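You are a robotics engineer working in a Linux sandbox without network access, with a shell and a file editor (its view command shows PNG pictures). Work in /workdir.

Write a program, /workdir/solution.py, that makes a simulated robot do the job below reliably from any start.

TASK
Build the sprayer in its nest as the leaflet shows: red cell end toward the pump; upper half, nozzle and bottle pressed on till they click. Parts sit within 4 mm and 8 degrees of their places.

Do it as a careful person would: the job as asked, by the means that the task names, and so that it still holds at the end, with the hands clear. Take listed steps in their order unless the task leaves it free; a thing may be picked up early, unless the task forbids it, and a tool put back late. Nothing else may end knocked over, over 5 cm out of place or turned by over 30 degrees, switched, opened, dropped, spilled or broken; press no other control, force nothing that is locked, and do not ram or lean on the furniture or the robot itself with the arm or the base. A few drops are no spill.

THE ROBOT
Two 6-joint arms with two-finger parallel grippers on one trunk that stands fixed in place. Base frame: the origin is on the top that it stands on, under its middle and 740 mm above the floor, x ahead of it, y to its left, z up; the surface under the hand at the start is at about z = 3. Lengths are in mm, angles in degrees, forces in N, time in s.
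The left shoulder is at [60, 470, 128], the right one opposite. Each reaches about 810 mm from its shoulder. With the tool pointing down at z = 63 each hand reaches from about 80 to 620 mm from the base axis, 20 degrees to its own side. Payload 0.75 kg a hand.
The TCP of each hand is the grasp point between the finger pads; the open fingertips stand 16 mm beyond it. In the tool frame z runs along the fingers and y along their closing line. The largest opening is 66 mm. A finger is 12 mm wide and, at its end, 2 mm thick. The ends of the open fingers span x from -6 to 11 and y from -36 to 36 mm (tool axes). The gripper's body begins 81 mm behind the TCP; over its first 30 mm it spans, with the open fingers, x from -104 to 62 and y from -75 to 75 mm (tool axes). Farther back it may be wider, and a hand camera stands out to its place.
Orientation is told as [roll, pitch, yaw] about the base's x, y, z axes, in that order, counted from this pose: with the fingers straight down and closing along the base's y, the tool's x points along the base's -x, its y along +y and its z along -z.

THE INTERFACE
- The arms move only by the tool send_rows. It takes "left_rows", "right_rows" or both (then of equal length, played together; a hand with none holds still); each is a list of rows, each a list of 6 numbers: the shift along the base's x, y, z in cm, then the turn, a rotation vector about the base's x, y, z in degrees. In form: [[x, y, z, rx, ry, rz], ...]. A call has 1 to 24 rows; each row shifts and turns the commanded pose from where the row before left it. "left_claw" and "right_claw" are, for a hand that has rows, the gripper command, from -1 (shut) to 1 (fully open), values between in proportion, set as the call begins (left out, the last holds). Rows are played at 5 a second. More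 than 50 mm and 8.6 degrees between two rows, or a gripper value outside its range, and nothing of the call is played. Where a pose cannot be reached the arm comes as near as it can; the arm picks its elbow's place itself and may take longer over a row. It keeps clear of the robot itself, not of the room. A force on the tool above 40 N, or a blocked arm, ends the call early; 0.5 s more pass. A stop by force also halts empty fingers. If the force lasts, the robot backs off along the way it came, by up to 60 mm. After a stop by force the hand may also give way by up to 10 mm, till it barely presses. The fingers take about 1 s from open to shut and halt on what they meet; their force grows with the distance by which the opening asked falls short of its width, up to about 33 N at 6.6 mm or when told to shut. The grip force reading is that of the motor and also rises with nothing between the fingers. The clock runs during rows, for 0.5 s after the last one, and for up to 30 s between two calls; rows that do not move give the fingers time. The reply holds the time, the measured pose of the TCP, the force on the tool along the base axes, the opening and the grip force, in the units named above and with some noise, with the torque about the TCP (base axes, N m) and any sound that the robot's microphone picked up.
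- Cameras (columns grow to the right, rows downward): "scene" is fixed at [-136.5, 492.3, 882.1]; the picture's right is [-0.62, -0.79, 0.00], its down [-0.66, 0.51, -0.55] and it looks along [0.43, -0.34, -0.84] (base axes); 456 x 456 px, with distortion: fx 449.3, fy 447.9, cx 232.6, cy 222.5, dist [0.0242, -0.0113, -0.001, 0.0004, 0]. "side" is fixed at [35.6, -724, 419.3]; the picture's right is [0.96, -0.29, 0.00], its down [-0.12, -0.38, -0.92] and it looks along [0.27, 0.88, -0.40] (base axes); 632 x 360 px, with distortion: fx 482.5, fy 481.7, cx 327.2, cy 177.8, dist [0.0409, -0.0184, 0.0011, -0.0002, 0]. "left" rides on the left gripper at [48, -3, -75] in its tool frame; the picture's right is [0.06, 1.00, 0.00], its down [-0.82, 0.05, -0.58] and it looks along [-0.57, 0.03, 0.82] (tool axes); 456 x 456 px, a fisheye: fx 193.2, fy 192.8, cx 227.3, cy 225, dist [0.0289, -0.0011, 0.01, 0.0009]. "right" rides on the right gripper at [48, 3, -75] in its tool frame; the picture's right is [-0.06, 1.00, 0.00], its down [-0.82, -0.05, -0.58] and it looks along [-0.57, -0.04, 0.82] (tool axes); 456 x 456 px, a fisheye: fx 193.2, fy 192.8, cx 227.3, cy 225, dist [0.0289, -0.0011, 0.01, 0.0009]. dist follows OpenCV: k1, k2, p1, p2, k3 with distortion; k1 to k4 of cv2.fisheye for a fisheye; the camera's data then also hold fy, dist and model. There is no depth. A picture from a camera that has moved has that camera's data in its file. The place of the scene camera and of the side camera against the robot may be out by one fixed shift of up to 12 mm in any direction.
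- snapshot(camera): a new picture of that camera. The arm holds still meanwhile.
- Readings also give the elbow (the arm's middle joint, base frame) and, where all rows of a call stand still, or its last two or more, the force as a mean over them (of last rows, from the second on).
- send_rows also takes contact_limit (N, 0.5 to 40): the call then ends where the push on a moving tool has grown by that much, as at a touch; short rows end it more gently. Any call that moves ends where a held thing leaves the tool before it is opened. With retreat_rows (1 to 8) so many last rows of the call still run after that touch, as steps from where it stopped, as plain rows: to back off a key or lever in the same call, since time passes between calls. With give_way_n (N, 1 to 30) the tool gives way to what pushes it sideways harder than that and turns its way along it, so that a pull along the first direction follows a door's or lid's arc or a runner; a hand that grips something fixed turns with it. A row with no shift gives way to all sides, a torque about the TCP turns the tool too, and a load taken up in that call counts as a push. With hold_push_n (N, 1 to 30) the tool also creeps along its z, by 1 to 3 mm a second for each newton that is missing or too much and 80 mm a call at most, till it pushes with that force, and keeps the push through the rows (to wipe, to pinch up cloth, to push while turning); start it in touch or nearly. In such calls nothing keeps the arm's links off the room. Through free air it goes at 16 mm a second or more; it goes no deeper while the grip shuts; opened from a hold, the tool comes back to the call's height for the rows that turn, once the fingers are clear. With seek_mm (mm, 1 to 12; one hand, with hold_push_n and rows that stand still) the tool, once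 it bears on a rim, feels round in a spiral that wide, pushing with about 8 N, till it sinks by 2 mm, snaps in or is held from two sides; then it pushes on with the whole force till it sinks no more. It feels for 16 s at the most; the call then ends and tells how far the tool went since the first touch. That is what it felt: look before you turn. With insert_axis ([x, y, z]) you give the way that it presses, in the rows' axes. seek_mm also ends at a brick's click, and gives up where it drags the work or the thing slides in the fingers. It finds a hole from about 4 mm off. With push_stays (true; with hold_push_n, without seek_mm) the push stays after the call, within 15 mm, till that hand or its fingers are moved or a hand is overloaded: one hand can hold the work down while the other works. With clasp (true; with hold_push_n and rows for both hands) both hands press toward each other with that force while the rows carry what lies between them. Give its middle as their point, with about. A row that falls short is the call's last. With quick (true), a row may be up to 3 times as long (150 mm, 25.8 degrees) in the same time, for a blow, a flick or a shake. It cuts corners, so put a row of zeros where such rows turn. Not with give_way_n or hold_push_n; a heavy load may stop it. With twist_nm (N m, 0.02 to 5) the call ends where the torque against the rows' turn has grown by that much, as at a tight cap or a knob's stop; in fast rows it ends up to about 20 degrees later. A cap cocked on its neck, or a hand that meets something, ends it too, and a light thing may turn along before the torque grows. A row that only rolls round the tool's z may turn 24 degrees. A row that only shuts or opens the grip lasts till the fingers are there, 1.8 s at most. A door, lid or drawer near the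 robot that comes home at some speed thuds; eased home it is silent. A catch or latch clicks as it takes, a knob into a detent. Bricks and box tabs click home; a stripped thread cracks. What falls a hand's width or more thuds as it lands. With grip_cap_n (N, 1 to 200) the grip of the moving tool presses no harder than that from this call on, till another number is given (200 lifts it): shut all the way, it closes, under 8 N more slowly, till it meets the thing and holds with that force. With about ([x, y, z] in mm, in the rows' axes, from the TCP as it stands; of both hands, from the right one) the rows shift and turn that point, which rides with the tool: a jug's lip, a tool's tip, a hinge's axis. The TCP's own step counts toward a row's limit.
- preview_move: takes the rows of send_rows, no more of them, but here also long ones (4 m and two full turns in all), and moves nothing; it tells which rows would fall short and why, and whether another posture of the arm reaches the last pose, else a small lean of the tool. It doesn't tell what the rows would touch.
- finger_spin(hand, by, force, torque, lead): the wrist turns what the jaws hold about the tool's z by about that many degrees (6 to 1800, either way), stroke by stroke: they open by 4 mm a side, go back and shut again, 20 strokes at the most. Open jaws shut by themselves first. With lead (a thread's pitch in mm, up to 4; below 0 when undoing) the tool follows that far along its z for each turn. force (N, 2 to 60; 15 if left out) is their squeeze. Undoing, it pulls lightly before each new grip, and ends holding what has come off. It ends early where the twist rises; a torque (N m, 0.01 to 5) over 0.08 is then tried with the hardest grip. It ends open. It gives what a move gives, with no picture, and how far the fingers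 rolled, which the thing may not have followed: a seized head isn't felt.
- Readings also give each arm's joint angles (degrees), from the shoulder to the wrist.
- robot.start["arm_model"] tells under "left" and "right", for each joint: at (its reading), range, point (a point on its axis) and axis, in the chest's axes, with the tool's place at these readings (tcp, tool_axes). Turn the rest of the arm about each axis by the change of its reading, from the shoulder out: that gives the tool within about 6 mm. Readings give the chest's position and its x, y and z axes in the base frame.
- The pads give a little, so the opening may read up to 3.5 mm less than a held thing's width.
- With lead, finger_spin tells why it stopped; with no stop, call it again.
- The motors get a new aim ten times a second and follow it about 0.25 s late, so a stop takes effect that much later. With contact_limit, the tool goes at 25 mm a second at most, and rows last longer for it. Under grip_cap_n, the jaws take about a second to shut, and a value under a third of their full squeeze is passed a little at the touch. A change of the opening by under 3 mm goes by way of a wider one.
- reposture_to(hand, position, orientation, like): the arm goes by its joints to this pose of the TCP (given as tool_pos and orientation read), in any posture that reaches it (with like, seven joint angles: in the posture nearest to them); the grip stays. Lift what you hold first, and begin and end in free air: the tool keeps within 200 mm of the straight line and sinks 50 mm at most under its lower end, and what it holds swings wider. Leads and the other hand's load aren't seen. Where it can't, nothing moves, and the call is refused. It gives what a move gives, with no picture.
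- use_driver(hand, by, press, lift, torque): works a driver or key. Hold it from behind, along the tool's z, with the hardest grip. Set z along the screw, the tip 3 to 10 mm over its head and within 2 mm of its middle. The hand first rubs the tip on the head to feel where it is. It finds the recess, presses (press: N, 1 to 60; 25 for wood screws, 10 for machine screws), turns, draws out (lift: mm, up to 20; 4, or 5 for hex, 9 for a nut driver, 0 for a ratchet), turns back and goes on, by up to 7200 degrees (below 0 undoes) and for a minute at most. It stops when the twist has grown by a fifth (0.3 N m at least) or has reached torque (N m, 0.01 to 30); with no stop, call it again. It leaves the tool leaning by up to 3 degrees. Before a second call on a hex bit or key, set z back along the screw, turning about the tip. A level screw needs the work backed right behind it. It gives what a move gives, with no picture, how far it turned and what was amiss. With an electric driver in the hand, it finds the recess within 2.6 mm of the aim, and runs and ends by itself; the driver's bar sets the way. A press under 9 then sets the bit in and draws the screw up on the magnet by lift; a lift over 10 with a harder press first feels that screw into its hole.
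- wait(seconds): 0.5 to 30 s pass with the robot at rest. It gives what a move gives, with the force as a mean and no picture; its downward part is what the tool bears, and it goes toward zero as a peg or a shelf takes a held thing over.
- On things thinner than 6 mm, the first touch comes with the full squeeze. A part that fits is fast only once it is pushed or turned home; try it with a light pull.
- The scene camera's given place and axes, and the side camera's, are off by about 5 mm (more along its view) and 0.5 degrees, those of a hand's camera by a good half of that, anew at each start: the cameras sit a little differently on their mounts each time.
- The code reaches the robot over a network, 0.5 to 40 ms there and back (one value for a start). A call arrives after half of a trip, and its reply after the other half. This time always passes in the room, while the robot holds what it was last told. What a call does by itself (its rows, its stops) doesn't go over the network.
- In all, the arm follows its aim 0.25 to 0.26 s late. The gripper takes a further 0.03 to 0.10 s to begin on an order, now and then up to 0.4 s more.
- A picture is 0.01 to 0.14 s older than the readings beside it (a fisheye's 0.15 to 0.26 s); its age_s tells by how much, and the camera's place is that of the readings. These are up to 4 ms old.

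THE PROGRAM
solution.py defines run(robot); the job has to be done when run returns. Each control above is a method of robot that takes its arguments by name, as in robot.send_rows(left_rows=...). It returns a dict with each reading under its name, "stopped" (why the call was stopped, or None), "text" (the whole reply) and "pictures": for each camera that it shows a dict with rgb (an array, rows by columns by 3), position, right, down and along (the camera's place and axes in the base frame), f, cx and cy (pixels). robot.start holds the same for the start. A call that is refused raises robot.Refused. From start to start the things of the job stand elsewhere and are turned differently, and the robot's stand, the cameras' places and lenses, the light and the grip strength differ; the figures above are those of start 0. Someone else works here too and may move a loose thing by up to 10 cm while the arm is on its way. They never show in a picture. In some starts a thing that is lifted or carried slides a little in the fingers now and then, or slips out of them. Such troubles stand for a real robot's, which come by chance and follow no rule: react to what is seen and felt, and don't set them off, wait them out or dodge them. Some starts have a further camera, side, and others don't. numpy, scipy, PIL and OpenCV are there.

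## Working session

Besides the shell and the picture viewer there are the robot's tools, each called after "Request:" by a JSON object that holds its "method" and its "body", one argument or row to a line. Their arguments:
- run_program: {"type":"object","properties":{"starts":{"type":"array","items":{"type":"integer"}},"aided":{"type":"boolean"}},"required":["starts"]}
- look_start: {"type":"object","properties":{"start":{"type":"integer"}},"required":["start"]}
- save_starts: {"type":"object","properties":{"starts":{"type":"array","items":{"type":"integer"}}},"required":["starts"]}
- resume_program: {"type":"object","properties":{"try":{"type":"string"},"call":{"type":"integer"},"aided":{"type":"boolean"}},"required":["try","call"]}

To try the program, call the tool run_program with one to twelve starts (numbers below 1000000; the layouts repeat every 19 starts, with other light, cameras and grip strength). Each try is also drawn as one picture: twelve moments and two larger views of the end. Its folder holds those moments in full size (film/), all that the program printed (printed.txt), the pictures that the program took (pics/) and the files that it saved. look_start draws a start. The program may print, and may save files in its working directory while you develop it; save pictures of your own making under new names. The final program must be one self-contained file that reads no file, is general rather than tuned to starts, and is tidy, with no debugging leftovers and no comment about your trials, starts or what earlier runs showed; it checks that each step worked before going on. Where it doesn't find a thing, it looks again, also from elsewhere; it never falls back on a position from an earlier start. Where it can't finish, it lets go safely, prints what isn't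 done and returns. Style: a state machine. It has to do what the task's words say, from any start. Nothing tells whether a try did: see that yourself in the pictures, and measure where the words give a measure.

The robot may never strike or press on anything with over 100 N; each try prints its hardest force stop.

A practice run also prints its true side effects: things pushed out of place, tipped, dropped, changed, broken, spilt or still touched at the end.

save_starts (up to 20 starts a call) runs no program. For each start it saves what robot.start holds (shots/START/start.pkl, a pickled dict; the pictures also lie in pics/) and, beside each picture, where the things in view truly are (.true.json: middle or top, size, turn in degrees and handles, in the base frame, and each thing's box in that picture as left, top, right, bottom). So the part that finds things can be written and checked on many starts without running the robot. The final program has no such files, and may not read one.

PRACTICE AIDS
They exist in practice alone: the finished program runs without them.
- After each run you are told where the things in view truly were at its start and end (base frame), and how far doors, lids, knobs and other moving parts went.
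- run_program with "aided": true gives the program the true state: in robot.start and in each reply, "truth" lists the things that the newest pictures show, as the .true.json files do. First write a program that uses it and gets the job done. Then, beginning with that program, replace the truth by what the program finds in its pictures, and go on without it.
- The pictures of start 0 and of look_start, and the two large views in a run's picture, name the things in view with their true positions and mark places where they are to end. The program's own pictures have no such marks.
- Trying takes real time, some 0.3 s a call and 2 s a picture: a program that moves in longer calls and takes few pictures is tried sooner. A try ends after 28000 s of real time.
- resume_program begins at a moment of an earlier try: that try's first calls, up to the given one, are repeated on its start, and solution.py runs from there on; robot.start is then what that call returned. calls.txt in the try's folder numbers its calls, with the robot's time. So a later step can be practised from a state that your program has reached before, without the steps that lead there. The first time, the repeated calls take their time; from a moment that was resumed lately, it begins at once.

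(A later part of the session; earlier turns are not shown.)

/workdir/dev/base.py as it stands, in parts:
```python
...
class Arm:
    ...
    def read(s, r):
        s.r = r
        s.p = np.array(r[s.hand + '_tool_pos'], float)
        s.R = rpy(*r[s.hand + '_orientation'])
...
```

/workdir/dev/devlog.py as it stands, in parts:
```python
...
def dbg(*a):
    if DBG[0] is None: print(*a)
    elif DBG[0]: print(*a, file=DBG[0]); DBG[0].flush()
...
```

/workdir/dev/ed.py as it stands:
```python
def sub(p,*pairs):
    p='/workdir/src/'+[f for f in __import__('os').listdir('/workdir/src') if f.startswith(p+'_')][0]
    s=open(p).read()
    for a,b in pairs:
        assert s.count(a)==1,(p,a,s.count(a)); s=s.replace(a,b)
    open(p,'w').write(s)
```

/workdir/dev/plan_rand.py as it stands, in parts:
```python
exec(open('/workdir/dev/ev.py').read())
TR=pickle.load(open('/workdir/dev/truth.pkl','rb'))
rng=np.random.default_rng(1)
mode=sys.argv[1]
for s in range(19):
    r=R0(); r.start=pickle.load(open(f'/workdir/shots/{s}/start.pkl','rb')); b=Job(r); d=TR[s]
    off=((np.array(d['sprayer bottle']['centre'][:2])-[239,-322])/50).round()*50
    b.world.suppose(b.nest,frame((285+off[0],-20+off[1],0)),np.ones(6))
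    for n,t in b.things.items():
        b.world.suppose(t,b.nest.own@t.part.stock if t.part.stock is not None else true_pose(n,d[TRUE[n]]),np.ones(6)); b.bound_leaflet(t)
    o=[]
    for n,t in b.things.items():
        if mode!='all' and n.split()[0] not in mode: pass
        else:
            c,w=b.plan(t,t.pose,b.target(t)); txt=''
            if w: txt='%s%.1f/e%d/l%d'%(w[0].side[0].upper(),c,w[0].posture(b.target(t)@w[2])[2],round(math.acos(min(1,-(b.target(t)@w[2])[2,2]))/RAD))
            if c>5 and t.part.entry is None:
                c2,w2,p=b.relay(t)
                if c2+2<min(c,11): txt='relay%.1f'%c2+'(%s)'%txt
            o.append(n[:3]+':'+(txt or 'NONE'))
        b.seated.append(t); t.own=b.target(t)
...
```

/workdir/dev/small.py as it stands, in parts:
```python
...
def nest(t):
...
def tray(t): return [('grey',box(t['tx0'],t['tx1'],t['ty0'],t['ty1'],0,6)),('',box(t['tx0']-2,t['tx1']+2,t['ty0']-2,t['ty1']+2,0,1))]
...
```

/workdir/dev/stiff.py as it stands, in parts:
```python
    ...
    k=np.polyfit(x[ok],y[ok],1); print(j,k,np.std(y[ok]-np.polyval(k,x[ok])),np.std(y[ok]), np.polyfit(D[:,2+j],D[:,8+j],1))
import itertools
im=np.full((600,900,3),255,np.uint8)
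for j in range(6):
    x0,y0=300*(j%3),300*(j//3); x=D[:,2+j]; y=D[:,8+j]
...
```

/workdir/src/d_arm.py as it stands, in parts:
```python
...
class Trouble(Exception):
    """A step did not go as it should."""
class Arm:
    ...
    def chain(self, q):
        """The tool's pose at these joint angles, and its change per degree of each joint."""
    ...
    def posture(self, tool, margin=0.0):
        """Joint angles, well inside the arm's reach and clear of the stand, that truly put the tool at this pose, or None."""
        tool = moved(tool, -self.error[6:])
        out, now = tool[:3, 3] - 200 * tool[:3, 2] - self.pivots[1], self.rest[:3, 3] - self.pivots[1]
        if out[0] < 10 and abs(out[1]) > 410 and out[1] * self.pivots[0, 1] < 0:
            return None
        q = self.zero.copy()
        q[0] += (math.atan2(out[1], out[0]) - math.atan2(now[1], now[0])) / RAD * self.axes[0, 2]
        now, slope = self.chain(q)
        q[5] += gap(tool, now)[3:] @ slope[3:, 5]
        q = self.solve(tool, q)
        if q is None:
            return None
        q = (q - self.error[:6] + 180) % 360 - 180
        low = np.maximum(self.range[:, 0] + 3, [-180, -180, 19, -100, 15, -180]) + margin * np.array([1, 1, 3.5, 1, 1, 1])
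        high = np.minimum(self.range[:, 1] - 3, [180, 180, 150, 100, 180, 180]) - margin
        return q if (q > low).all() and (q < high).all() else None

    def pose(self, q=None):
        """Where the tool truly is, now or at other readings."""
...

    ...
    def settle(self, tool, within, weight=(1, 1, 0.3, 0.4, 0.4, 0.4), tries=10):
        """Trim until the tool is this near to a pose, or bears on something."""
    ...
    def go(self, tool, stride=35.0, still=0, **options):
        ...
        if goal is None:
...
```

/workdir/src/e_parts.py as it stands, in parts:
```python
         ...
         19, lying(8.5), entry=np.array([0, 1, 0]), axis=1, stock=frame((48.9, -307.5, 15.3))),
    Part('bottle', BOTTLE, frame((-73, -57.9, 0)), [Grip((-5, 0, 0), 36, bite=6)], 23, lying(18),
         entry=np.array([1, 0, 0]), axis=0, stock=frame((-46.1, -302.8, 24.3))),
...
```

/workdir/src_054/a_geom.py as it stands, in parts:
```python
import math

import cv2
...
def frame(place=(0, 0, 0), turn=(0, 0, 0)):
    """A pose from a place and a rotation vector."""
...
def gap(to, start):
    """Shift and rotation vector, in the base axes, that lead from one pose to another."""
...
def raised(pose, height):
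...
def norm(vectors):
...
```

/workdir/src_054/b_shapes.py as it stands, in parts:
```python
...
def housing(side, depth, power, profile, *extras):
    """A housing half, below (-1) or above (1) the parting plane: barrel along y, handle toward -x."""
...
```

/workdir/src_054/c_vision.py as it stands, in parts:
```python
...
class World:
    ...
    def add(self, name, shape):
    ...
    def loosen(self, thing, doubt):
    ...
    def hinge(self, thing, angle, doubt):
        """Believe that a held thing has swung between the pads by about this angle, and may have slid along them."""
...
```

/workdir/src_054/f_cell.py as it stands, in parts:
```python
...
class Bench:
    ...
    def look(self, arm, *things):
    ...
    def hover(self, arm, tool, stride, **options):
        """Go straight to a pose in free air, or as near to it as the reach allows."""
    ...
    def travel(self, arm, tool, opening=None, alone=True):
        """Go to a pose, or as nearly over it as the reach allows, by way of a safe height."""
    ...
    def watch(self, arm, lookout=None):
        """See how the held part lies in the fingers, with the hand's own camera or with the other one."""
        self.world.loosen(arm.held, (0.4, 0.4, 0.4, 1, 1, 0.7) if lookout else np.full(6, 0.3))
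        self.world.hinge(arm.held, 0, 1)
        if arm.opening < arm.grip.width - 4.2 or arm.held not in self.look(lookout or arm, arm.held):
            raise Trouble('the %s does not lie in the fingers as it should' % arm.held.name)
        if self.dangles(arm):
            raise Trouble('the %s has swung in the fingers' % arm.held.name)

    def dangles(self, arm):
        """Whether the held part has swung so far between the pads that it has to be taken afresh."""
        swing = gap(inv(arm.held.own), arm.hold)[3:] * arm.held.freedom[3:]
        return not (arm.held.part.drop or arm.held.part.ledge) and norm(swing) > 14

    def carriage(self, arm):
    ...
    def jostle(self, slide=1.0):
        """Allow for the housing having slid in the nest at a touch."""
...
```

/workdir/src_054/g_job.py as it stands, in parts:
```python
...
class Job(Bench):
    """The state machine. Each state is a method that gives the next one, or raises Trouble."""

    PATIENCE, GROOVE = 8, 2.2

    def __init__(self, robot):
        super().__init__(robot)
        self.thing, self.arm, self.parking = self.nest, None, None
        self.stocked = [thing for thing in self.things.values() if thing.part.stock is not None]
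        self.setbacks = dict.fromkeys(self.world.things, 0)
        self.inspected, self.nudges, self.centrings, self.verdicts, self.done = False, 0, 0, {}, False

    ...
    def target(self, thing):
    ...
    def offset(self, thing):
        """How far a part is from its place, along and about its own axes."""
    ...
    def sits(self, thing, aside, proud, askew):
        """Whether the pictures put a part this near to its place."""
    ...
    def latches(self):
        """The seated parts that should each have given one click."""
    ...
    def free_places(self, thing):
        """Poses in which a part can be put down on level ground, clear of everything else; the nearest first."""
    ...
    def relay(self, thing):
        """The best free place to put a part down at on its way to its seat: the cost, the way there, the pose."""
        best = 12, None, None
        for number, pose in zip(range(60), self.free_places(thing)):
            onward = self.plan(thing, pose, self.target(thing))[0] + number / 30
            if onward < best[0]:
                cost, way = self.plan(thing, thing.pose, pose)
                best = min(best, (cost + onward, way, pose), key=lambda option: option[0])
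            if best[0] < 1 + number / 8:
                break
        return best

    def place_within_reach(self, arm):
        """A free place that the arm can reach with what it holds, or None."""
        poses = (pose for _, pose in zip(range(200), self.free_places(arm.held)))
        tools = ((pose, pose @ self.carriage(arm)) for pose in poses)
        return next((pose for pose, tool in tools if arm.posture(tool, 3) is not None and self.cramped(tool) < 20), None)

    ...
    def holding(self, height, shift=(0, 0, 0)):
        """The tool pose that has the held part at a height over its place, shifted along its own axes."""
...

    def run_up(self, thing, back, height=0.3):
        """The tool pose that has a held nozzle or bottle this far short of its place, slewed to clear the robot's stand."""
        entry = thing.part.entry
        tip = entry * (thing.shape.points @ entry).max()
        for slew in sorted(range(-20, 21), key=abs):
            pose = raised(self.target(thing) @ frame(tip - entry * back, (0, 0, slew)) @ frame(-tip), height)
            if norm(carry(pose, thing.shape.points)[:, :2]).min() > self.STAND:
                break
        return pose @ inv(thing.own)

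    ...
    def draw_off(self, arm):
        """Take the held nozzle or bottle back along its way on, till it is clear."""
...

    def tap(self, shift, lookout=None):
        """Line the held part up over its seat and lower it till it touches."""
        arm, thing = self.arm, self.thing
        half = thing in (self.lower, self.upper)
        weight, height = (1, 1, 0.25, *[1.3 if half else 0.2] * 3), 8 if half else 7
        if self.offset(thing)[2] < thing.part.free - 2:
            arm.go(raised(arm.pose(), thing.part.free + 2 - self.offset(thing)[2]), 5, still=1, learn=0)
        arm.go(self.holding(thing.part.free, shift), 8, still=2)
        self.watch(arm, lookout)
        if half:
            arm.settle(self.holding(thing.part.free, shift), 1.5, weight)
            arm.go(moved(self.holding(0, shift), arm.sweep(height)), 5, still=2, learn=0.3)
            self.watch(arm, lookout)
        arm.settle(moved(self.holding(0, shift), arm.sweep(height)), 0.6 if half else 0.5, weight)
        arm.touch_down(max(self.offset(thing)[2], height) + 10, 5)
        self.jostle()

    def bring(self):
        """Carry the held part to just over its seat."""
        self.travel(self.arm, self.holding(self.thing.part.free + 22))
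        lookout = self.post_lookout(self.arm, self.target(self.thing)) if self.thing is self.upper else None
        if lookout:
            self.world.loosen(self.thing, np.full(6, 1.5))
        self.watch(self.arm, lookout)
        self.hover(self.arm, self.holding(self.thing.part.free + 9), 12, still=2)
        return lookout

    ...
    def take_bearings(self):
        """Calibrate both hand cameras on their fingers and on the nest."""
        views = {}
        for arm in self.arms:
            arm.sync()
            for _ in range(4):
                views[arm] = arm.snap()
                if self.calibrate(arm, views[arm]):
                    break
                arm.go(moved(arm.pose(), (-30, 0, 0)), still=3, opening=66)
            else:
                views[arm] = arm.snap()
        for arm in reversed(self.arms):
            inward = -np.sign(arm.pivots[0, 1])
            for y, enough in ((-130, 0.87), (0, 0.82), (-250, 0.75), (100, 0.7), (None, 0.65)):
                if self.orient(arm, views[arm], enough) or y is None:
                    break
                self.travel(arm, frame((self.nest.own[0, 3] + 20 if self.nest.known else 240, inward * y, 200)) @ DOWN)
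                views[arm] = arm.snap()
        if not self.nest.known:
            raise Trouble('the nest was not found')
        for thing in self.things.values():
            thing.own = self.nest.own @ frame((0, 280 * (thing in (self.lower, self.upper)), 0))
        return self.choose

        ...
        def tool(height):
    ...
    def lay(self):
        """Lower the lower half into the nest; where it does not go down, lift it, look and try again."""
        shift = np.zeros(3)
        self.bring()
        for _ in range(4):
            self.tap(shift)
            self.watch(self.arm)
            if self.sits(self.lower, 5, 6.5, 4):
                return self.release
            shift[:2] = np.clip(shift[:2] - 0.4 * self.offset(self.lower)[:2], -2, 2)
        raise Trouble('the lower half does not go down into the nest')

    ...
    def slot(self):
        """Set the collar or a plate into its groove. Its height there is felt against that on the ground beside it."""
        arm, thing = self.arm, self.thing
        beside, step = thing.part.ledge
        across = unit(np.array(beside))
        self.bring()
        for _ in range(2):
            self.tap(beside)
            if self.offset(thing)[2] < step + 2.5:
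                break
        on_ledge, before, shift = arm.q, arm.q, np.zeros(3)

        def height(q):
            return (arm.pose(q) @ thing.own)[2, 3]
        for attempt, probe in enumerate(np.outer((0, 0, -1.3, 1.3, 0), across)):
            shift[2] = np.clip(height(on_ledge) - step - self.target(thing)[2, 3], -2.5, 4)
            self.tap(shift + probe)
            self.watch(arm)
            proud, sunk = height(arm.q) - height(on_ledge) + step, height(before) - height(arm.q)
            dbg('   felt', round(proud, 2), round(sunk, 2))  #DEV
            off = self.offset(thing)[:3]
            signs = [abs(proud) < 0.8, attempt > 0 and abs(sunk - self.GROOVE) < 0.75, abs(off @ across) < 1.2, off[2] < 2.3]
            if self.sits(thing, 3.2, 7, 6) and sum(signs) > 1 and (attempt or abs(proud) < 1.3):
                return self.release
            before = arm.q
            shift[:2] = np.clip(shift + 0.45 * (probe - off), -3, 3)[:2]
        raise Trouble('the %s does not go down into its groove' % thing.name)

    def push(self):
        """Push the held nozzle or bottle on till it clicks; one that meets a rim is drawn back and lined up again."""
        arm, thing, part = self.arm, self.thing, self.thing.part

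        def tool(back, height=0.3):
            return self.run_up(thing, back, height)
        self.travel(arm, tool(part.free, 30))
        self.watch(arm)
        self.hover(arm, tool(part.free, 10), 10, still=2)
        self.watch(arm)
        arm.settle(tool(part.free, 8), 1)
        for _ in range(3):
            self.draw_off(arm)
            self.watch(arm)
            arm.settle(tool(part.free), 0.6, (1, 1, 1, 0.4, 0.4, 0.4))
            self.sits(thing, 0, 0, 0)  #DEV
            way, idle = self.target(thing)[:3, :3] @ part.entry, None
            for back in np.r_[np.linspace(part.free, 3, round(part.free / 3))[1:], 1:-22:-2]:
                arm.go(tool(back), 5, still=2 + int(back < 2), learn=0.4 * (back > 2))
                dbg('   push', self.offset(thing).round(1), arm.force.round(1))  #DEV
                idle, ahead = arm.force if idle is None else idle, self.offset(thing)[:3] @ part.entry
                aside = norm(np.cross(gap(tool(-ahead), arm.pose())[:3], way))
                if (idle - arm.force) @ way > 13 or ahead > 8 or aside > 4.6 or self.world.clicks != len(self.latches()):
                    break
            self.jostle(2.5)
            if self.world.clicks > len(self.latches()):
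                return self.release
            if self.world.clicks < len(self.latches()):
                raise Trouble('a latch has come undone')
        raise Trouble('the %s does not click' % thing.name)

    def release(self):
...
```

View /workdir/v.png

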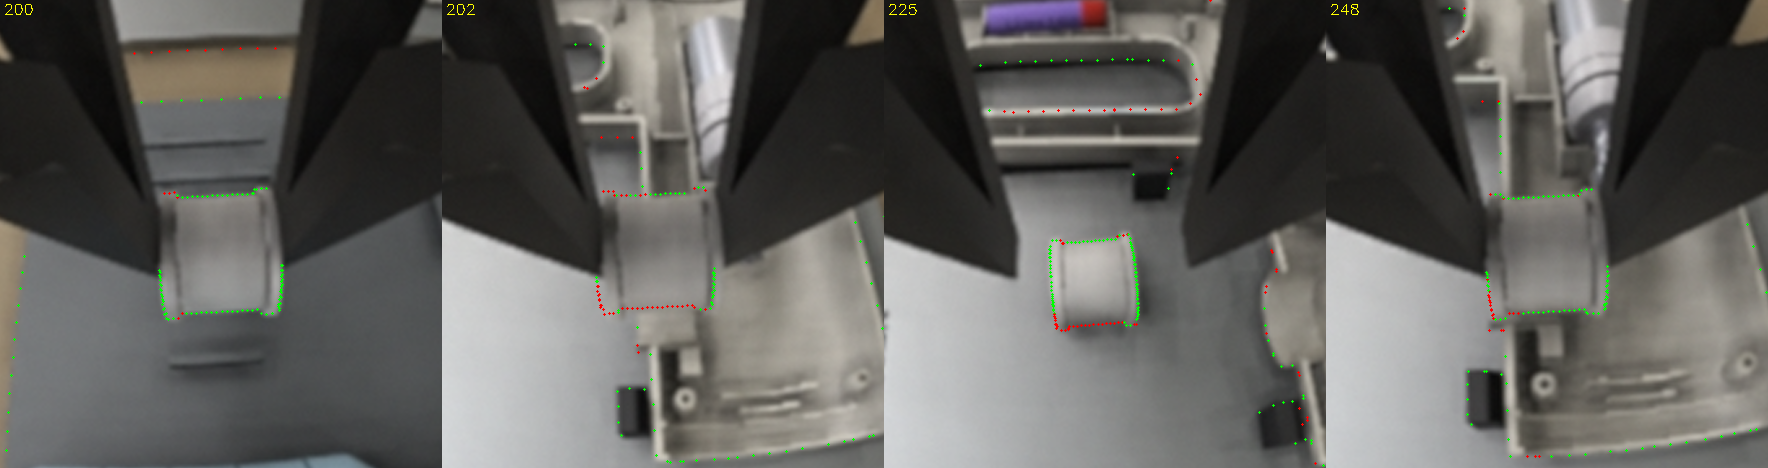

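```bash
cd /workdir && grep -l "left the tool" runs/*/dbg.txt | while read f; do echo $f $(grep -B12 -m1 "left the tool" $f | grep STATE | tail -1); done; python - <<'E'
exec(open('dev/ed.py').read())
sub('d',("""        high = np.minimum(self.range[:, 1] - 3, [180, 180, 150, 100, 180, 180]) - margin
""","""        fold = min(108 + norm(tool[:2, 3] - self.pivots[0, :2]) / 4, 160)
        high = np.minimum(self.range[:, 1] - 3, [180, 180, fold, 100, 180, 180]) - margin
"""))
sub('e',("BOTTLE, frame((-73, -57.9, 0))","BOTTLE, frame((-73, -57.2, 0.3))"))
sub('f',('''        """See how the held part lies in the fingers, with the hand's own camera or with the other one."""
        self.world.loosen(arm.held, (0.4, 0.4, 0.4, 1, 1, 0.7) if lookout else np.full(6, 0.3))
        self.world.hinge(arm.held, 0, 1)
        if arm.opening < arm.grip.width - 4.2 or arm.held not in self.look(lookout or arm, arm.held):
            raise Trouble('the %s does not lie in the fingers as it should' % arm.held.name)
        if self.dangles(arm):
            raise Trouble('the %s has swung in the fingers' % arm.held.name)
''','''        """See how the held part lies in the fingers, with the hand's own camera or with the other one.

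        A white part need not stand out against the housing.
        """
        thing = arm.held
        self.world.loosen(thing, (0.4, 0.4, 0.4, 1, 1, 0.7) if lookout else np.full(6, 0.3))
        self.world.hinge(thing, 0, 1)
        may_blend = thing.part.ledge and norm(thing.pose[:2, 3] - self.lower.pose[:2, 3]) < 115
        if arm.opening < arm.grip.width - 4.2 or not (thing in self.look(lookout or arm, thing) or may_blend):
            raise Trouble('the %s does not lie in the fingers as it should' % thing.name)
        if self.dangles(arm):
            raise Trouble('the %s has swung in the fingers' % thing.name)
'''))
sub('g',("PATIENCE, GROOVE = 8, 2.2","PATIENCE, GROOVE = 11, 2.2"),
('''        """A free place that the arm can reach with what it holds, or None."""
        poses = (pose for _, pose in zip(range(200), self.free_places(arm.held)))
''','''        """A free place that the arm can reach with what it holds, or None; a nozzle or bottle goes back on the tray."""
        part = arm.held.part
        cradle = [] if part.entry is None else [self.nest.own @ part.stock]
        poses = itertools.chain(cradle, itertools.islice(self.free_places(arm.held), 200))
'''),
("for number, pose in zip(range(60), self.free_places(thing)):","for number, pose in enumerate(itertools.islice(self.free_places(thing), 60)):"),
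('''    def run_up(self, thing, back, height=0.3):''','''    def run_up(self, thing, back, height=0.3, aside=0.0):'''),
('''frame(tip - entry * back, (0, 0, slew))''','''frame(tip - entry * back + np.cross((0, 0, aside), entry), (0, 0, slew))'''),
("            pose = raised(self.target(thing) @ frame(tip - entry * back + np.cross((0, 0, aside), entry), (0, 0, slew)) @ frame(-tip), height)\n",
 "            pose = self.target(thing) @ frame(tip + shift, (0, 0, slew)) @ frame(-tip)\n"),
("""        tip = entry * (thing.shape.points @ entry).max()
""","""        tip, shift = entry * (thing.shape.points @ entry).max(), np.cross((0, 0, aside), entry) - entry * back + (0, 0, height)
"""),
('''        """Line the held part up over its seat and lower it till it touches."""
        arm, thing = self.arm, self.thing
''','''        """Line the held part up over its seat and lower it till it touches. It must not hide its groove from the camera."""
        arm, thing, ledge = self.arm, self.thing, self.thing.part.ledge
'''),
('''        arm.go(self.holding(thing.part.free, shift), 8, still=2)
        self.watch(arm, lookout)
        if half:
''','''        arm.go(self.holding(thing.part.free, (*ledge[0][:2], shift[2]) if ledge else shift), 8, still=2)
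        self.watch(arm, lookout)
        if ledge:
            arm.go(self.holding(thing.part.free, shift), 5, still=2, learn=0.3)
        else:
'''),
('''        half = thing in (self.lower, self.upper)
        weight, height = (1, 1, 0.25, *[1.3 if half else 0.2] * 3), 8 if half else 7
''','''        weight, height = (1, 1, 0.25, *[0.2 if ledge else 1.3] * 3), 7 if ledge else 8
'''),
("0.6 if half else 0.5, weight)","0.5 if ledge else 0.6, weight)"),
('''    def bring(self):
        """Carry the held part to just over its seat."""
        self.travel(self.arm, self.holding(self.thing.part.free + 22))
''','''    def bring(self, shift=(0, 0, 0)):
        """Carry the held part to just over its seat."""
        self.travel(self.arm, self.holding(self.thing.part.free + 22, shift))
'''),
("self.hover(self.arm, self.holding(self.thing.part.free + 9), 12, still=2)","self.hover(self.arm, self.holding(self.thing.part.free + 9, np.divide(shift, 2)), 12, still=2)"),
('''        self.bring()
        for _ in range(2):
            self.tap(beside)
''','''        self.bring(13 * across)
        for _ in range(2):
            self.tap(np.add(beside, (0, 0, 2)))
'''),
("on_ledge, before, shift = arm.q, arm.q, np.zeros(3)","on_ledge, before, shift = arm.q, arm.q, 0.7 * across * np.sign(across @ thing.part.seat[:3, 3])"),
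("if self.sits(thing, 3.2, 7, 6) and","if self.sits(thing, 3.2, 8, 10) and"),
('''        def tool(back, height=0.3):
            return self.run_up(thing, back, height)
        self.travel(arm, tool(part.free, 30))
        self.watch(arm)
        self.hover(arm, tool(part.free, 10), 10, still=2)
        self.watch(arm)
        arm.settle(tool(part.free, 8), 1)
        for _ in range(3):
            self.draw_off(arm)
            self.watch(arm)
            arm.settle(tool(part.free), 0.6, (1, 1, 1, 0.4, 0.4, 0.4))
            self.sits(thing, 0, 0, 0)  #DEV
            way, idle = self.target(thing)[:3, :3] @ part.entry, None
            for back in np.r_[np.linspace(part.free, 3, round(part.free / 3))[1:], 1:-22:-2]:
                arm.go(tool(back), 5, still=2 + int(back < 2), learn=0.4 * (back > 2))
                dbg('   push', self.offset(thing).round(1), arm.force.round(1))  #DEV
                idle, ahead = arm.force if idle is None else idle, self.offset(thing)[:3] @ part.entry
                aside = norm(np.cross(gap(tool(-ahead), arm.pose())[:3], way))
                if (idle - arm.force) @ way > 13 or ahead > 8 or aside > 4.6 or self.world.clicks != len(self.latches()):
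                    break
            self.jostle(2.5)
            if self.world.clicks > len(self.latches()):
                return self.release
            if self.world.clicks < len(self.latches()):
                raise Trouble('a latch has come undone')
        raise Trouble('the %s does not click' % thing.name)
''','''        self.travel(arm, self.run_up(thing, part.free, 30))
        self.watch(arm)
        self.hover(arm, self.run_up(thing, part.free, 10), 10, still=2)
        self.watch(arm)
        arm.settle(self.run_up(thing, part.free, 8), 1)
        for probe in (0, 1.5, -1.5):
            self.draw_off(arm)
            if self.world.clicks == len(self.latches()):
                self.watch(arm)
                self.thrust(probe)
            if self.world.clicks > len(self.latches()):
                return self.release
            if self.world.clicks < len(self.latches()):
                raise Trouble('a latch has come undone')
        raise Trouble('the %s does not click' % thing.name)
'''),
('''        arm, thing, part = self.arm, self.thing, self.thing.part

        self.travel(''','''        arm, thing, part = self.arm, self.thing, self.thing.part
        self.travel('''),
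('''    def tap(self, shift''','''    def thrust(self, aside):
        """Line the held nozzle or bottle up and move it along its way on, till it clicks, is blocked or strays."""
        arm, thing, part = self.arm, self.thing, self.thing.part
        arm.settle(self.run_up(thing, part.free, aside=aside), 0.6, (1, 1, 1, 0.4, 0.4, 0.4))
        self.sits(thing, 0, 0, 0)  #DEV
        way, idle, free_sag = self.target(thing)[:3, :3] @ part.entry, None, arm.sag
        for back in np.r_[np.linspace(part.free, 3, round(part.free / 3))[1:], 1:-22:-2]:
            arm.go(self.run_up(thing, back, aside=aside), 5, still=2 + int(back < 2), learn=0.4 * (back > 2))
            dbg('   push', self.offset(thing).round(1), arm.force.round(1))  #DEV
            idle, ahead = arm.force if idle is None else idle, self.offset(thing)[:3] @ part.entry
            stray = norm(np.cross(gap(self.run_up(thing, -ahead, aside=aside), arm.pose())[:3], way))
            if (idle - arm.force) @ way > 13 or ahead > 8 or stray > 4.6 or self.world.clicks != len(self.latches()):
                break
        arm.sag = free_sag
        self.jostle(2.5)

    def tap(self, shift'''),
('''        if not self.nest.known:
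            return self.take_bearings
''','''        if not self.nest.known:
            return self.take_bearings
        self.jostle(2.5 * (self.lower in self.seated))
'''),
)
sub('a',("import math\n","import itertools\nimport math\n"))
E
./mk.sh && python dev/plan_rand.py "bottle nozzle" | sed -n '4p;5p;10p'; sed -n '/def run_up/,/def pick_up/p;/def tap/,/def bring/p' src/g_job.py
```

```text
runs/033_start20/dbg.txt STATE fetch pump call 99
runs/044_start30/dbg.txt STATE recover cell call 120
runs/044_start31/dbg.txt STATE recover upper half call 334
runs/044_start33/dbg.txt STATE lay lower half call 70
runs/046_start43/dbg.txt STATE park pump call 47
runs/048_start55/dbg.txt STATE park pump call 27
runs/049_start55/dbg.txt STATE recover upper half call 510
runs/049_start64/dbg.txt STATE park lower half call 199
runs/049_start67/dbg.txt STATE fetch lower half call 60
runs/050_start66/dbg.txt STATE recover upper half call 442
runs/054_start90/dbg.txt STATE lay lower half call 96
runs/054_start94/dbg.txt STATE fetch upper half call 321
3 180 noz:R5.6/e121/l17 bot:R5.4/e94/l30
4 180 noz:R3.9/e114/l17 bot:R3.4/e98/l0
9 180 noz:R6.2/e116/l17 bot:R3.3/e92/l0
    def run_up(self, thing, back, height=0.3, aside=0.0):
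        """The tool pose that has a held nozzle or bottle this far short of its place, slewed to clear the robot's stand."""
        entry = thing.part.entry
        tip, shift = entry * (thing.shape.points @ entry).max(), np.cross((0, 0, aside), entry) - entry * back + (0, 0, height)
        for slew in sorted(range(-20, 21), key=abs):
            pose = self.target(thing) @ frame(tip + shift, (0, 0, slew)) @ frame(-tip)
            if norm(carry(pose, thing.shape.points)[:, :2]).min() > self.STAND:
                break
        return pose @ inv(thing.own)

    def pick_up(self, way):
    def tap(self, shift, lookout=None):
        """Line the held part up over its seat and lower it till it touches. It must not hide its groove from the camera."""
        arm, thing, ledge = self.arm, self.thing, self.thing.part.ledge
        weight, height = (1, 1, 0.25, *[0.2 if ledge else 1.3] * 3), 7 if ledge else 8
        if self.offset(thing)[2] < thing.part.free - 2:
            arm.go(raised(arm.pose(), thing.part.free + 2 - self.offset(thing)[2]), 5, still=1, learn=0)
        arm.go(self.holding(thing.part.free, (*ledge[0][:2], shift[2]) if ledge else shift), 8, still=2)
        self.watch(arm, lookout)
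        if ledge:
            arm.go(self.holding(thing.part.free, shift), 5, still=2, learn=0.3)
        else:
            arm.settle(self.holding(thing.part.free, shift), 1.5, weight)
            arm.go(moved(self.holding(0, shift), arm.sweep(height)), 5, still=2, learn=0.3)
            self.watch(arm, lookout)
        arm.settle(moved(self.holding(0, shift), arm.sweep(height)), 0.5 if ledge else 0.6, weight)
        arm.touch_down(max(self.offset(thing)[2], height) + 10, 5)
        self.jostle()

    def bring(self, shift=(0, 0, 0)):
```

```bash
cd /workdir && sed -i 's/fold = min(108 + /fold = min(109 + /' src/d_arm.py && ./mk.sh && python dev/plan_rand.py "bottle nozzle" | sed -n '4p;5p;10p' && cp -r src src_055
```

```text
3 180 noz:R5.6/e121/l17 bot:R5.1/e97/l20
4 180 noz:R3.9/e114/l17 bot:R3.4/e98/l0
9 180 noz:R6.2/e116/l17 bot:R3.3/e92/l0
```

Request:
{"method": "run_program", "body": {
  "starts": [97,99,100,103,105,107,108,109,110,111,112,113],
  "aided": true
}}

```text
start 97: the program ran to its end; ended at 600 s after 454 calls; force stops 0; side effects: none; picture: runs/055_start97/film.png
truly, at the start (base frame, mm): lower housing half middle [178.0, 266.0, 8.0], turned -66.0 degrees; sprayer pump middle [124.0, -123.0, 12.0], turned 116.0 degrees; purple battery cell middle [299.0, 99.0, 15.0], turned 109.0 degrees; flanged bottle collar middle [230.0, -261.0, 20.0], turned -90.0 degrees; black-keyed switch panel middle [395.0, -224.0, 23.0], turned 0.0 degrees; muzzle plate middle [395.0, -301.0, 23.0], turned 0.0 degrees; upper housing half middle [491.0, 354.0, 10.0], turned 136.0 degrees; spray nozzle middle [334.0, -327.0, 15.0], turned 0.0 degrees; sprayer bottle middle [239.0, -322.0, 24.0], turned -90.0 degrees; sprayer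 leaflet middle [574.0, -178.0, 133.0], turned -92.0 degrees
truly, at the end (base frame, mm): lower housing half middle [283.0, -19.0, 18.0], turned -89.0 degrees; sprayer pump middle [343.0, -20.0, 28.0], turned -89.0 degrees; purple battery cell middle [244.0, 60.0, 23.0], turned -90.0 degrees; flanged bottle collar middle [317.0, -77.0, 28.0], turned -89.0 degrees; black-keyed switch panel middle [341.0, 76.0, 28.0], turned 0.0 degrees; muzzle plate middle [345.0, -117.0, 28.0], turned 1.0 degrees; upper housing half middle [284.0, -19.0, 38.0], turned -89.0 degrees; spray nozzle middle [345.0, -126.0, 28.0], turned 1.0 degrees; sprayer bottle middle [271.0, -77.0, 27.0], turned -89.0 degrees; sprayer leaflet middle [574.0, -178.0, 133.0], turned -92.0 degrees
truly, parts that move: door lever turns from 0 (shut) to 40 (open) degrees: -0 at the start, -0 to -0 on the way, -0 at the end
The sprayer is built.

start 99: the program ran to its end; ended at 689 s after 528 calls; force stops 0; side effects: none; picture: runs/055_start99/film.png
truly, at the start (base frame, mm): lower housing half middle [136.0, 232.0, 8.0], turned -82.0 degrees; sprayer pump middle [136.0, -8.0, 20.0], turned 155.0 degrees; purple battery cell middle [240.0, -54.0, 15.0], turned 10.0 degrees; flanged bottle collar middle [180.0, -261.0, 20.0], turned -90.0 degrees; black-keyed switch panel middle [345.0, -225.0, 23.0], turned 0.0 degrees; muzzle plate middle [345.0, -301.0, 23.0], turned 0.0 degrees; upper housing half middle [389.0, 254.0, 10.0], turned -8.0 degrees; spray nozzle middle [284.0, -327.0, 15.0], turned 0.0 degrees; sprayer bottle middle [189.0, -322.0, 24.0], turned -90.0 degrees; sprayer leaflet middle [513.0, -187.0, 133.0], turned -87.0 degrees
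truly, at the end (base frame, mm): lower housing half middle [234.0, -20.0, 18.0], turned -89.0 degrees; sprayer pump middle [293.0, -20.0, 28.0], turned -89.0 degrees; purple battery cell middle [193.0, 61.0, 23.0], turned -88.0 degrees; flanged bottle collar middle [267.0, -77.0, 28.0], turned -90.0 degrees; black-keyed switch panel middle [292.0, 75.0, 28.0], turned 1.0 degrees; muzzle plate middle [295.0, -118.0, 28.0], turned 1.0 degrees; upper housing half middle [234.0, -20.0, 38.0], turned -89.0 degrees; spray nozzle middle [295.0, -127.0, 28.0], turned 2.0 degrees; sprayer bottle middle [222.0, -77.0, 27.0], turned -90.0 degrees; sprayer leaflet middle [513.0, -187.0, 133.0], turned -87.0 degrees
Setback: a latch has come undone
The sprayer is built.

start 100: the program ran to its end; ended at 757 s after 548 calls; force stops 0; side effects: none; picture: runs/055_start100/film.png
truly, at the start (base frame, mm): lower housing half middle [367.0, 294.0, 8.0], turned -101.0 degrees; sprayer pump middle [370.0, -22.0, 20.0], turned 140.0 degrees; purple battery cell middle [227.0, -378.0, 7.0], turned 74.0 degrees; flanged bottle collar middle [280.0, -211.0, 20.0], turned -90.0 degrees; black-keyed switch panel middle [445.0, -175.0, 23.0], turned 0.0 degrees; muzzle plate middle [445.0, -251.0, 23.0], turned 0.0 degrees; upper housing half middle [644.0, 303.0, 10.0], turned 29.0 degrees; spray nozzle middle [384.0, -277.0, 15.0], turned 0.0 degrees; sprayer bottle middle [289.0, -272.0, 24.0], turned -90.0 degrees; sprayer leaflet middle [634.0, -70.0, 133.0], turned -90.0 degrees
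truly, at the end (base frame, mm): lower housing half middle [333.0, 31.0, 18.0], turned -89.0 degrees; sprayer pump middle [393.0, 29.0, 28.0], turned -89.0 degrees; purple battery cell middle [291.0, 112.0, 23.0], turned -90.0 degrees; flanged bottle collar middle [367.0, -26.0, 28.0], turned -89.0 degrees; black-keyed switch panel middle [391.0, 125.0, 28.0], turned 1.0 degrees; muzzle plate middle [395.0, -67.0, 28.0], turned 1.0 degrees; upper housing half middle [334.0, 31.0, 38.0], turned -89.0 degrees; spray nozzle middle [395.0, -77.0, 28.0], turned 1.0 degrees; sprayer bottle middle [321.0, -27.0, 27.0], turned -89.0 degrees
The sprayer is built.

start 103: the program ran to its end; ended at 650 s after 466 calls; force stops 0; side effects: none; picture: runs/055_start103/film.png
truly, at the start (base frame, mm): lower housing half middle [203.0, 250.0, 8.0], turned -105.0 degrees; sprayer pump middle [243.0, -83.0, 20.0], turned -33.0 degrees; purple battery cell middle [214.0, 17.0, 15.0], turned 146.0 degrees; flanged bottle collar middle [230.0, -261.0, 20.0], turned -90.0 degrees; black-keyed switch panel middle [395.0, -225.0, 23.0], turned 0.0 degrees; muzzle plate middle [395.0, -301.0, 23.0], turned 0.0 degrees; upper housing half middle [497.0, 308.0, 10.0], turned 134.0 degrees; spray nozzle middle [334.0, -327.0, 15.0], turned 0.0 degrees; sprayer bottle middle [239.0, -322.0, 24.0], turned -90.0 degrees; sprayer leaflet middle [569.0, -91.0, 133.0], turned -87.0 degrees
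truly, at the end (base frame, mm): lower housing half middle [283.0, -18.0, 18.0], turned -89.0 degrees; sprayer pump middle [343.0, -20.0, 28.0], turned -89.0 degrees; purple battery cell middle [244.0, 62.0, 23.0], turned -90.0 degrees; flanged bottle collar middle [317.0, -76.0, 28.0], turned -89.0 degrees; black-keyed switch panel middle [341.0, 76.0, 28.0], turned 1.0 degrees; muzzle plate middle [345.0, -117.0, 28.0], turned 1.0 degrees; upper housing half middle [284.0, -19.0, 38.0], turned -89.0 degrees; spray nozzle middle [345.0, -125.0, 28.0], turned 0.0 degrees; sprayer bottle middle [271.0, -77.0, 28.0], turned -89.0 degrees; sprayer leaflet middle [569.0, -91.0, 133.0], turned -87.0 degrees
The sprayer is built.

start 105: the program ran to its end; ended at 722 s after 549 calls; force stops 0; side effects: none; picture: runs/055_start105/film.png
truly, at the start (base frame, mm): lower housing half middle [163.0, 250.0, 8.0], turned -59.0 degrees; sprayer pump middle [345.0, -429.0, 12.0], turned 30.0 degrees; purple battery cell middle [337.0, -168.0, 12.0], turned -40.0 degrees; flanged bottle collar middle [230.0, -261.0, 20.0], turned -90.0 degrees; black-keyed switch panel middle [395.0, -224.0, 23.0], turned 0.0 degrees; muzzle plate middle [395.0, -301.0, 23.0], turned 0.0 degrees; upper housing half middle [482.0, 336.0, 10.0], turned 66.0 degrees; spray nozzle middle [334.0, -327.0, 15.0], turned 0.0 degrees; sprayer bottle middle [239.0, -322.0, 24.0], turned -90.0 degrees; sprayer leaflet middle [559.0, -212.0, 133.0], turned -84.0 degrees
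truly, at the end (base frame, mm): lower housing half middle [284.0, -21.0, 18.0], turned -89.0 degrees; sprayer pump middle [343.0, -23.0, 28.0], turned -90.0 degrees; purple battery cell middle [243.0, 59.0, 23.0], turned -89.0 degrees; flanged bottle collar middle [317.0, -79.0, 28.0], turned -90.0 degrees; black-keyed switch panel middle [342.0, 73.0, 28.0], turned 1.0 degrees; muzzle plate middle [344.0, -120.0, 28.0], turned 0.0 degrees; upper housing half middle [283.0, -21.0, 38.0], turned -90.0 degrees; spray nozzle middle [344.0, -128.0, 27.0], turned 0.0 degrees; sprayer bottle middle [271.0, -78.0, 27.0], turned -90.0 degrees; sprayer leaflet middle [559.0, -212.0, 133.0], turned -84.0 degrees
The sprayer is built.

start 107: the program ran to its end; ended at 598 s after 452 calls; force stops 0; side effects: none; picture: runs/055_start107/film.png
truly, at the start (base frame, mm): lower housing half middle [345.0, 250.0, 8.0], turned -55.0 degrees; sprayer pump middle [99.0, -108.0, 12.0], turned -34.0 degrees; purple battery cell middle [293.0, -87.0, 15.0], turned 179.0 degrees; flanged bottle collar middle [280.0, -261.0, 20.0], turned -90.0 degrees; black-keyed switch panel middle [445.0, -224.0, 23.0], turned 0.0 degrees; muzzle plate middle [445.0, -301.0, 23.0], turned 0.0 degrees; upper housing half middle [611.0, 258.0, 10.0], turned 81.0 degrees; spray nozzle middle [384.0, -327.0, 15.0], turned 0.0 degrees; sprayer bottle middle [289.0, -322.0, 24.0], turned -90.0 degrees; sprayer leaflet middle [615.0, -108.0, 133.0], turned -93.0 degrees
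truly, at the end (base frame, mm): lower housing half middle [334.0, -20.0, 18.0], turned -89.0 degrees; sprayer pump middle [393.0, -22.0, 28.0], turned -89.0 degrees; purple battery cell middle [293.0, 61.0, 23.0], turned -92.0 degrees; flanged bottle collar middle [367.0, -77.0, 28.0], turned -90.0 degrees; black-keyed switch panel middle [392.0, 75.0, 28.0], turned 1.0 degrees; muzzle plate middle [394.0, -118.0, 28.0], turned 1.0 degrees; upper housing half middle [333.0, -20.0, 38.0], turned -89.0 degrees; spray nozzle middle [395.0, -127.0, 28.0], turned 0.0 degrees; sprayer bottle middle [321.0, -77.0, 27.0], turned -90.0 degrees
The sprayer is built.

start 108: the program ran to its end; ended at 732 s after 576 calls; force stops 0; side effects: none; picture: runs/055_start108/film.png
truly, at the start (base frame, mm): lower housing half middle [175.0, 196.0, 8.0], turned -53.0 degrees; sprayer pump middle [119.0, -49.0, 20.0], turned -68.0 degrees; purple battery cell middle [172.0, 33.0, 15.0], turned 86.0 degrees; flanged bottle collar middle [130.0, -261.0, 20.0], turned -90.0 degrees; black-keyed switch panel middle [295.0, -225.0, 23.0], turned 0.0 degrees; muzzle plate middle [295.0, -301.0, 23.0], turned 0.0 degrees; upper housing half middle [437.0, 384.0, 10.0], turned 104.0 degrees; spray nozzle middle [234.0, -327.0, 15.0], turned 0.0 degrees; sprayer bottle middle [139.0, -322.0, 24.0], turned -90.0 degrees; sprayer leaflet middle [454.0, -139.0, 133.0], turned -85.0 degrees
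truly, at the end (base frame, mm): lower housing half middle [184.0, -19.0, 18.0], turned -89.0 degrees; sprayer pump middle [243.0, -20.0, 28.0], turned -89.0 degrees; purple battery cell middle [144.0, 61.0, 23.0], turned -88.0 degrees; flanged bottle collar middle [217.0, -76.0, 28.0], turned -90.0 degrees; black-keyed switch panel middle [241.0, 77.0, 28.0], turned 1.0 degrees; muzzle plate middle [245.0, -117.0, 28.0], turned 1.0 degrees; upper housing half middle [184.0, -19.0, 38.0], turned -89.0 degrees; spray nozzle middle [245.0, -127.0, 27.0], turned 0.0 degrees; sprayer bottle middle [172.0, -76.0, 27.0], turned -90.0 degrees; sprayer leaflet middle [454.0, -139.0, 133.0], turned -85.0 degrees
The sprayer is built.

start 109: the program ran to its end; ended at 839 s after 585 calls; force stops 0; side effects: none; picture: runs/055_start109/film.png
truly, at the start (base frame, mm): lower housing half middle [219.0, 317.0, 8.0], turned -98.0 degrees; sprayer pump middle [267.0, -96.0, 20.0], turned -116.0 degrees; purple battery cell middle [181.0, -362.0, 7.0], turned -112.0 degrees; flanged bottle collar middle [180.0, -211.0, 20.0], turned -90.0 degrees; black-keyed switch panel middle [345.0, -175.0, 23.0], turned 0.0 degrees; muzzle plate middle [345.0, -251.0, 23.0], turned 0.0 degrees; upper housing half middle [468.0, 330.0, 10.0], turned 22.0 degrees; spray nozzle middle [284.0, -277.0, 15.0], turned 0.0 degrees; sprayer bottle middle [189.0, -272.0, 24.0], turned -90.0 degrees; sprayer leaflet middle [498.0, -26.0, 133.0], turned -87.0 degrees
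truly, at the end (base frame, mm): lower housing half middle [234.0, 30.0, 18.0], turned -89.0 degrees; sprayer pump middle [293.0, 26.0, 28.0], turned -89.0 degrees; purple battery cell middle [193.0, 112.0, 23.0], turned -92.0 degrees; flanged bottle collar middle [267.0, -27.0, 28.0], turned -91.0 degrees; black-keyed switch panel middle [292.0, 125.0, 28.0], turned 1.0 degrees; muzzle plate middle [294.0, -68.0, 28.0], turned 1.0 degrees; upper housing half middle [233.0, 30.0, 38.0], turned -90.0 degrees; spray nozzle middle [294.0, -77.0, 27.0], turned 0.0 degrees; sprayer bottle middle [221.0, -27.0, 27.0], turned -91.0 degrees; sprayer leaflet middle [498.0, -26.0, 133.0], turned -87.0 degrees
Setback: the lower half has swung in the fingers
Setback: the left arm was stopped: stopped in row 5 (left hand): the held thing left the tool; the commanded pose is now the measured one
The sprayer is built.

start 110: the program ran to its end; ended at 751 s after 550 calls; force stops 0; side effects: none; picture: runs/055_start110/film.png
truly, at the start (base frame, mm): lower housing half middle [141.0, 260.0, 8.0], turned -71.0 degrees; sprayer pump middle [200.0, -77.0, 20.0], turned 127.0 degrees; purple battery cell middle [267.0, -357.0, 7.0], turned -45.0 degrees; flanged bottle collar middle [180.0, -211.0, 20.0], turned -90.0 degrees; black-keyed switch panel middle [345.0, -174.0, 23.0], turned 0.0 degrees; muzzle plate middle [345.0, -251.0, 23.0], turned 0.0 degrees; upper housing half middle [504.0, 313.0, 10.0], turned 22.0 degrees; spray nozzle middle [284.0, -277.0, 15.0], turned 0.0 degrees; sprayer bottle middle [189.0, -272.0, 24.0], turned -90.0 degrees; sprayer leaflet middle [519.0, -96.0, 133.0], turned -86.0 degrees
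truly, at the end (base frame, mm): lower housing half middle [233.0, 31.0, 18.0], turned -89.0 degrees; sprayer pump middle [293.0, 30.0, 28.0], turned -89.0 degrees; purple battery cell middle [192.0, 111.0, 23.0], turned -90.0 degrees; flanged bottle collar middle [267.0, -26.0, 28.0], turned -89.0 degrees; black-keyed switch panel middle [291.0, 125.0, 28.0], turned 1.0 degrees; muzzle plate middle [295.0, -67.0, 28.0], turned 1.0 degrees; upper housing half middle [234.0, 31.0, 38.0], turned -89.0 degrees; spray nozzle middle [295.0, -76.0, 28.0], turned 1.0 degrees; sprayer bottle middle [222.0, -27.0, 27.0], turned -89.0 degrees; sprayer leaflet middle [519.0, -96.0, 133.0], turned -86.0 degrees
Setback: the left arm was stopped: stopped in row 6 (left hand): the held thing left the tool; the commanded pose is now the measured one
The sprayer is built.

start 111: the program ran to its end; ended at 1050 s after 835 calls; force stops 0; side effects: none; picture: runs/055_start111/film.png
truly, at the start (base frame, mm): lower housing half middle [222.0, 252.0, 8.0], turned -76.0 degrees; sprayer pump middle [270.0, -192.0, 18.0], turned 89.0 degrees; purple battery cell middle [345.0, -112.0, 11.0], turned -134.0 degrees; flanged bottle collar middle [180.0, -211.0, 20.0], turned -90.0 degrees; black-keyed switch panel middle [345.0, -174.0, 23.0], turned 0.0 degrees; muzzle plate middle [345.0, -251.0, 23.0], turned 0.0 degrees; upper housing half middle [479.0, 363.0, 10.0], turned 97.0 degrees; spray nozzle middle [284.0, -277.0, 15.0], turned 0.0 degrees; sprayer bottle middle [189.0, -272.0, 24.0], turned -90.0 degrees; sprayer leaflet middle [521.0, -75.0, 133.0], turned -89.0 degrees
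truly, at the end (base frame, mm): lower housing half middle [234.0, 30.0, 18.0], turned -89.0 degrees; sprayer pump middle [293.0, 28.0, 28.0], turned -89.0 degrees; purple battery cell middle [194.0, 109.0, 23.0], turned -90.0 degrees; flanged bottle collar middle [267.0, -28.0, 28.0], turned -89.0 degrees; black-keyed switch panel middle [292.0, 124.0, 28.0], turned 0.0 degrees; muzzle plate middle [295.0, -69.0, 28.0], turned 1.0 degrees; upper housing half middle [234.0, 29.0, 38.0], turned -89.0 degrees; spray nozzle middle [295.0, -78.0, 28.0], turned 0.0 degrees; sprayer bottle middle [222.0, -29.0, 27.0], turned -89.0 degrees; sprayer leaflet middle [521.0, -75.0, 133.0], turned -89.0 degrees
Setback: the upper half has not clicked
Setback: the upper half has not clicked
The sprayer is built.

start 112: the program ran to its end; ended at 737 s after 532 calls; force stops 0; side effects: none; picture: runs/055_start112/film.png
truly, at the start (base frame, mm): lower housing half middle [277.0, 322.0, 8.0], turned -112.0 degrees; sprayer pump middle [357.0, 67.0, 20.0], turned 143.0 degrees; purple battery cell middle [440.0, -129.0, 13.0], turned -79.0 degrees; flanged bottle collar middle [280.0, -211.0, 20.0], turned -90.0 degrees; black-keyed switch panel middle [445.0, -174.0, 23.0], turned 0.0 degrees; muzzle plate middle [445.0, -251.0, 23.0], turned 0.0 degrees; upper housing half middle [527.0, 366.0, 10.0], turned -89.0 degrees; spray nozzle middle [384.0, -277.0, 15.0], turned 0.0 degrees; sprayer bottle middle [289.0, -272.0, 24.0], turned -90.0 degrees; sprayer leaflet middle [610.0, -74.0, 133.0], turned -86.0 degrees
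truly, at the end (base frame, mm): lower housing half middle [334.0, 30.0, 18.0], turned -89.0 degrees; sprayer pump middle [393.0, 30.0, 28.0], turned -89.0 degrees; purple battery cell middle [293.0, 110.0, 23.0], turned -89.0 degrees; flanged bottle collar middle [367.0, -27.0, 28.0], turned -89.0 degrees; black-keyed switch panel middle [391.0, 125.0, 28.0], turned 1.0 degrees; muzzle plate middle [395.0, -68.0, 28.0], turned 1.0 degrees; upper housing half middle [334.0, 30.0, 38.0], turned -89.0 degrees; spray nozzle middle [395.0, -77.0, 28.0], turned 0.0 degrees; sprayer bottle middle [322.0, -28.0, 27.0], turned -89.0 degrees
Setback: the cell is not where it was
The sprayer is built.

start 113: the program ran to its end; ended at 1313 s after 832 calls; force stops 1, the hardest at 50 N; side effects: none; picture: runs/055_start113/film.png
truly, at the start (base frame, mm): lower housing half middle [314.0, 220.0, 8.0], turned -117.0 degrees; sprayer pump middle [424.0, -482.0, 12.0], turned -145.0 degrees; purple battery cell middle [218.0, -239.0, 13.0], turned 59.0 degrees; flanged bottle collar middle [280.0, -311.0, 20.0], turned -90.0 degrees; black-keyed switch panel middle [445.0, -275.0, 23.0], turned 0.0 degrees; muzzle plate middle [445.0, -351.0, 23.0], turned 0.0 degrees; upper housing half middle [590.0, 349.0, 10.0], turned -153.0 degrees; spray nozzle middle [384.0, -377.0, 15.0], turned 0.0 degrees; sprayer bottle middle [289.0, -372.0, 24.0], turned -90.0 degrees; sprayer leaflet middle [605.0, -202.0, 133.0], turned -88.0 degrees
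truly, at the end (base frame, mm): lower housing half middle [334.0, -68.0, 18.0], turned -89.0 degrees; sprayer pump middle [393.0, -71.0, 28.0], turned -90.0 degrees; purple battery cell middle [294.0, 12.0, 23.0], turned -89.0 degrees; flanged bottle collar middle [367.0, -126.0, 28.0], turned -89.0 degrees; black-keyed switch panel middle [390.0, 57.0, 10.0], turned -7.0 degrees; muzzle plate middle [395.0, -167.0, 28.0], turned 1.0 degrees; upper housing half middle [330.0, 190.0, 10.0], turned -176.0 degrees; spray nozzle middle [384.0, -377.0, 15.0], turned 0.0 degrees; sprayer bottle middle [287.0, -374.0, 24.0], turned -90.0 degrees; sprayer leaflet middle [605.0, -202.0, 133.0], turned -88.0 degrees
truly, parts that move: door lever turns from 0 (shut) to 40 (open) degrees: -0 at the start, -0 to -0 on the way, -0 at the end
Setback: the pump is not where it was
Setback: the upper half has not clicked
Setback: the switch panel has left its seat
Setback: the right arm was stopped: stopped in row 4 (right hand): the force on the tool passed its limit at 50 N (the readings are from after the stop); the commanded pose is now the measured one
Setback: the switch panel lies where no hand can take it
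Setback: the fingers did not close on the switch panel
Setback: the switch panel is not where it was
Setback: the switch panel is not where it was
Setback: the switch panel is not where it was
Setback: the switch panel lies where no hand can take it
Setback: the switch panel is not where it was
Setback: the switch panel lies where no hand can take it
Setback: the switch panel is not where it was
Setback: the switch panel is not where it was
Not done: switch panel, upper half, nozzle, bottle
```

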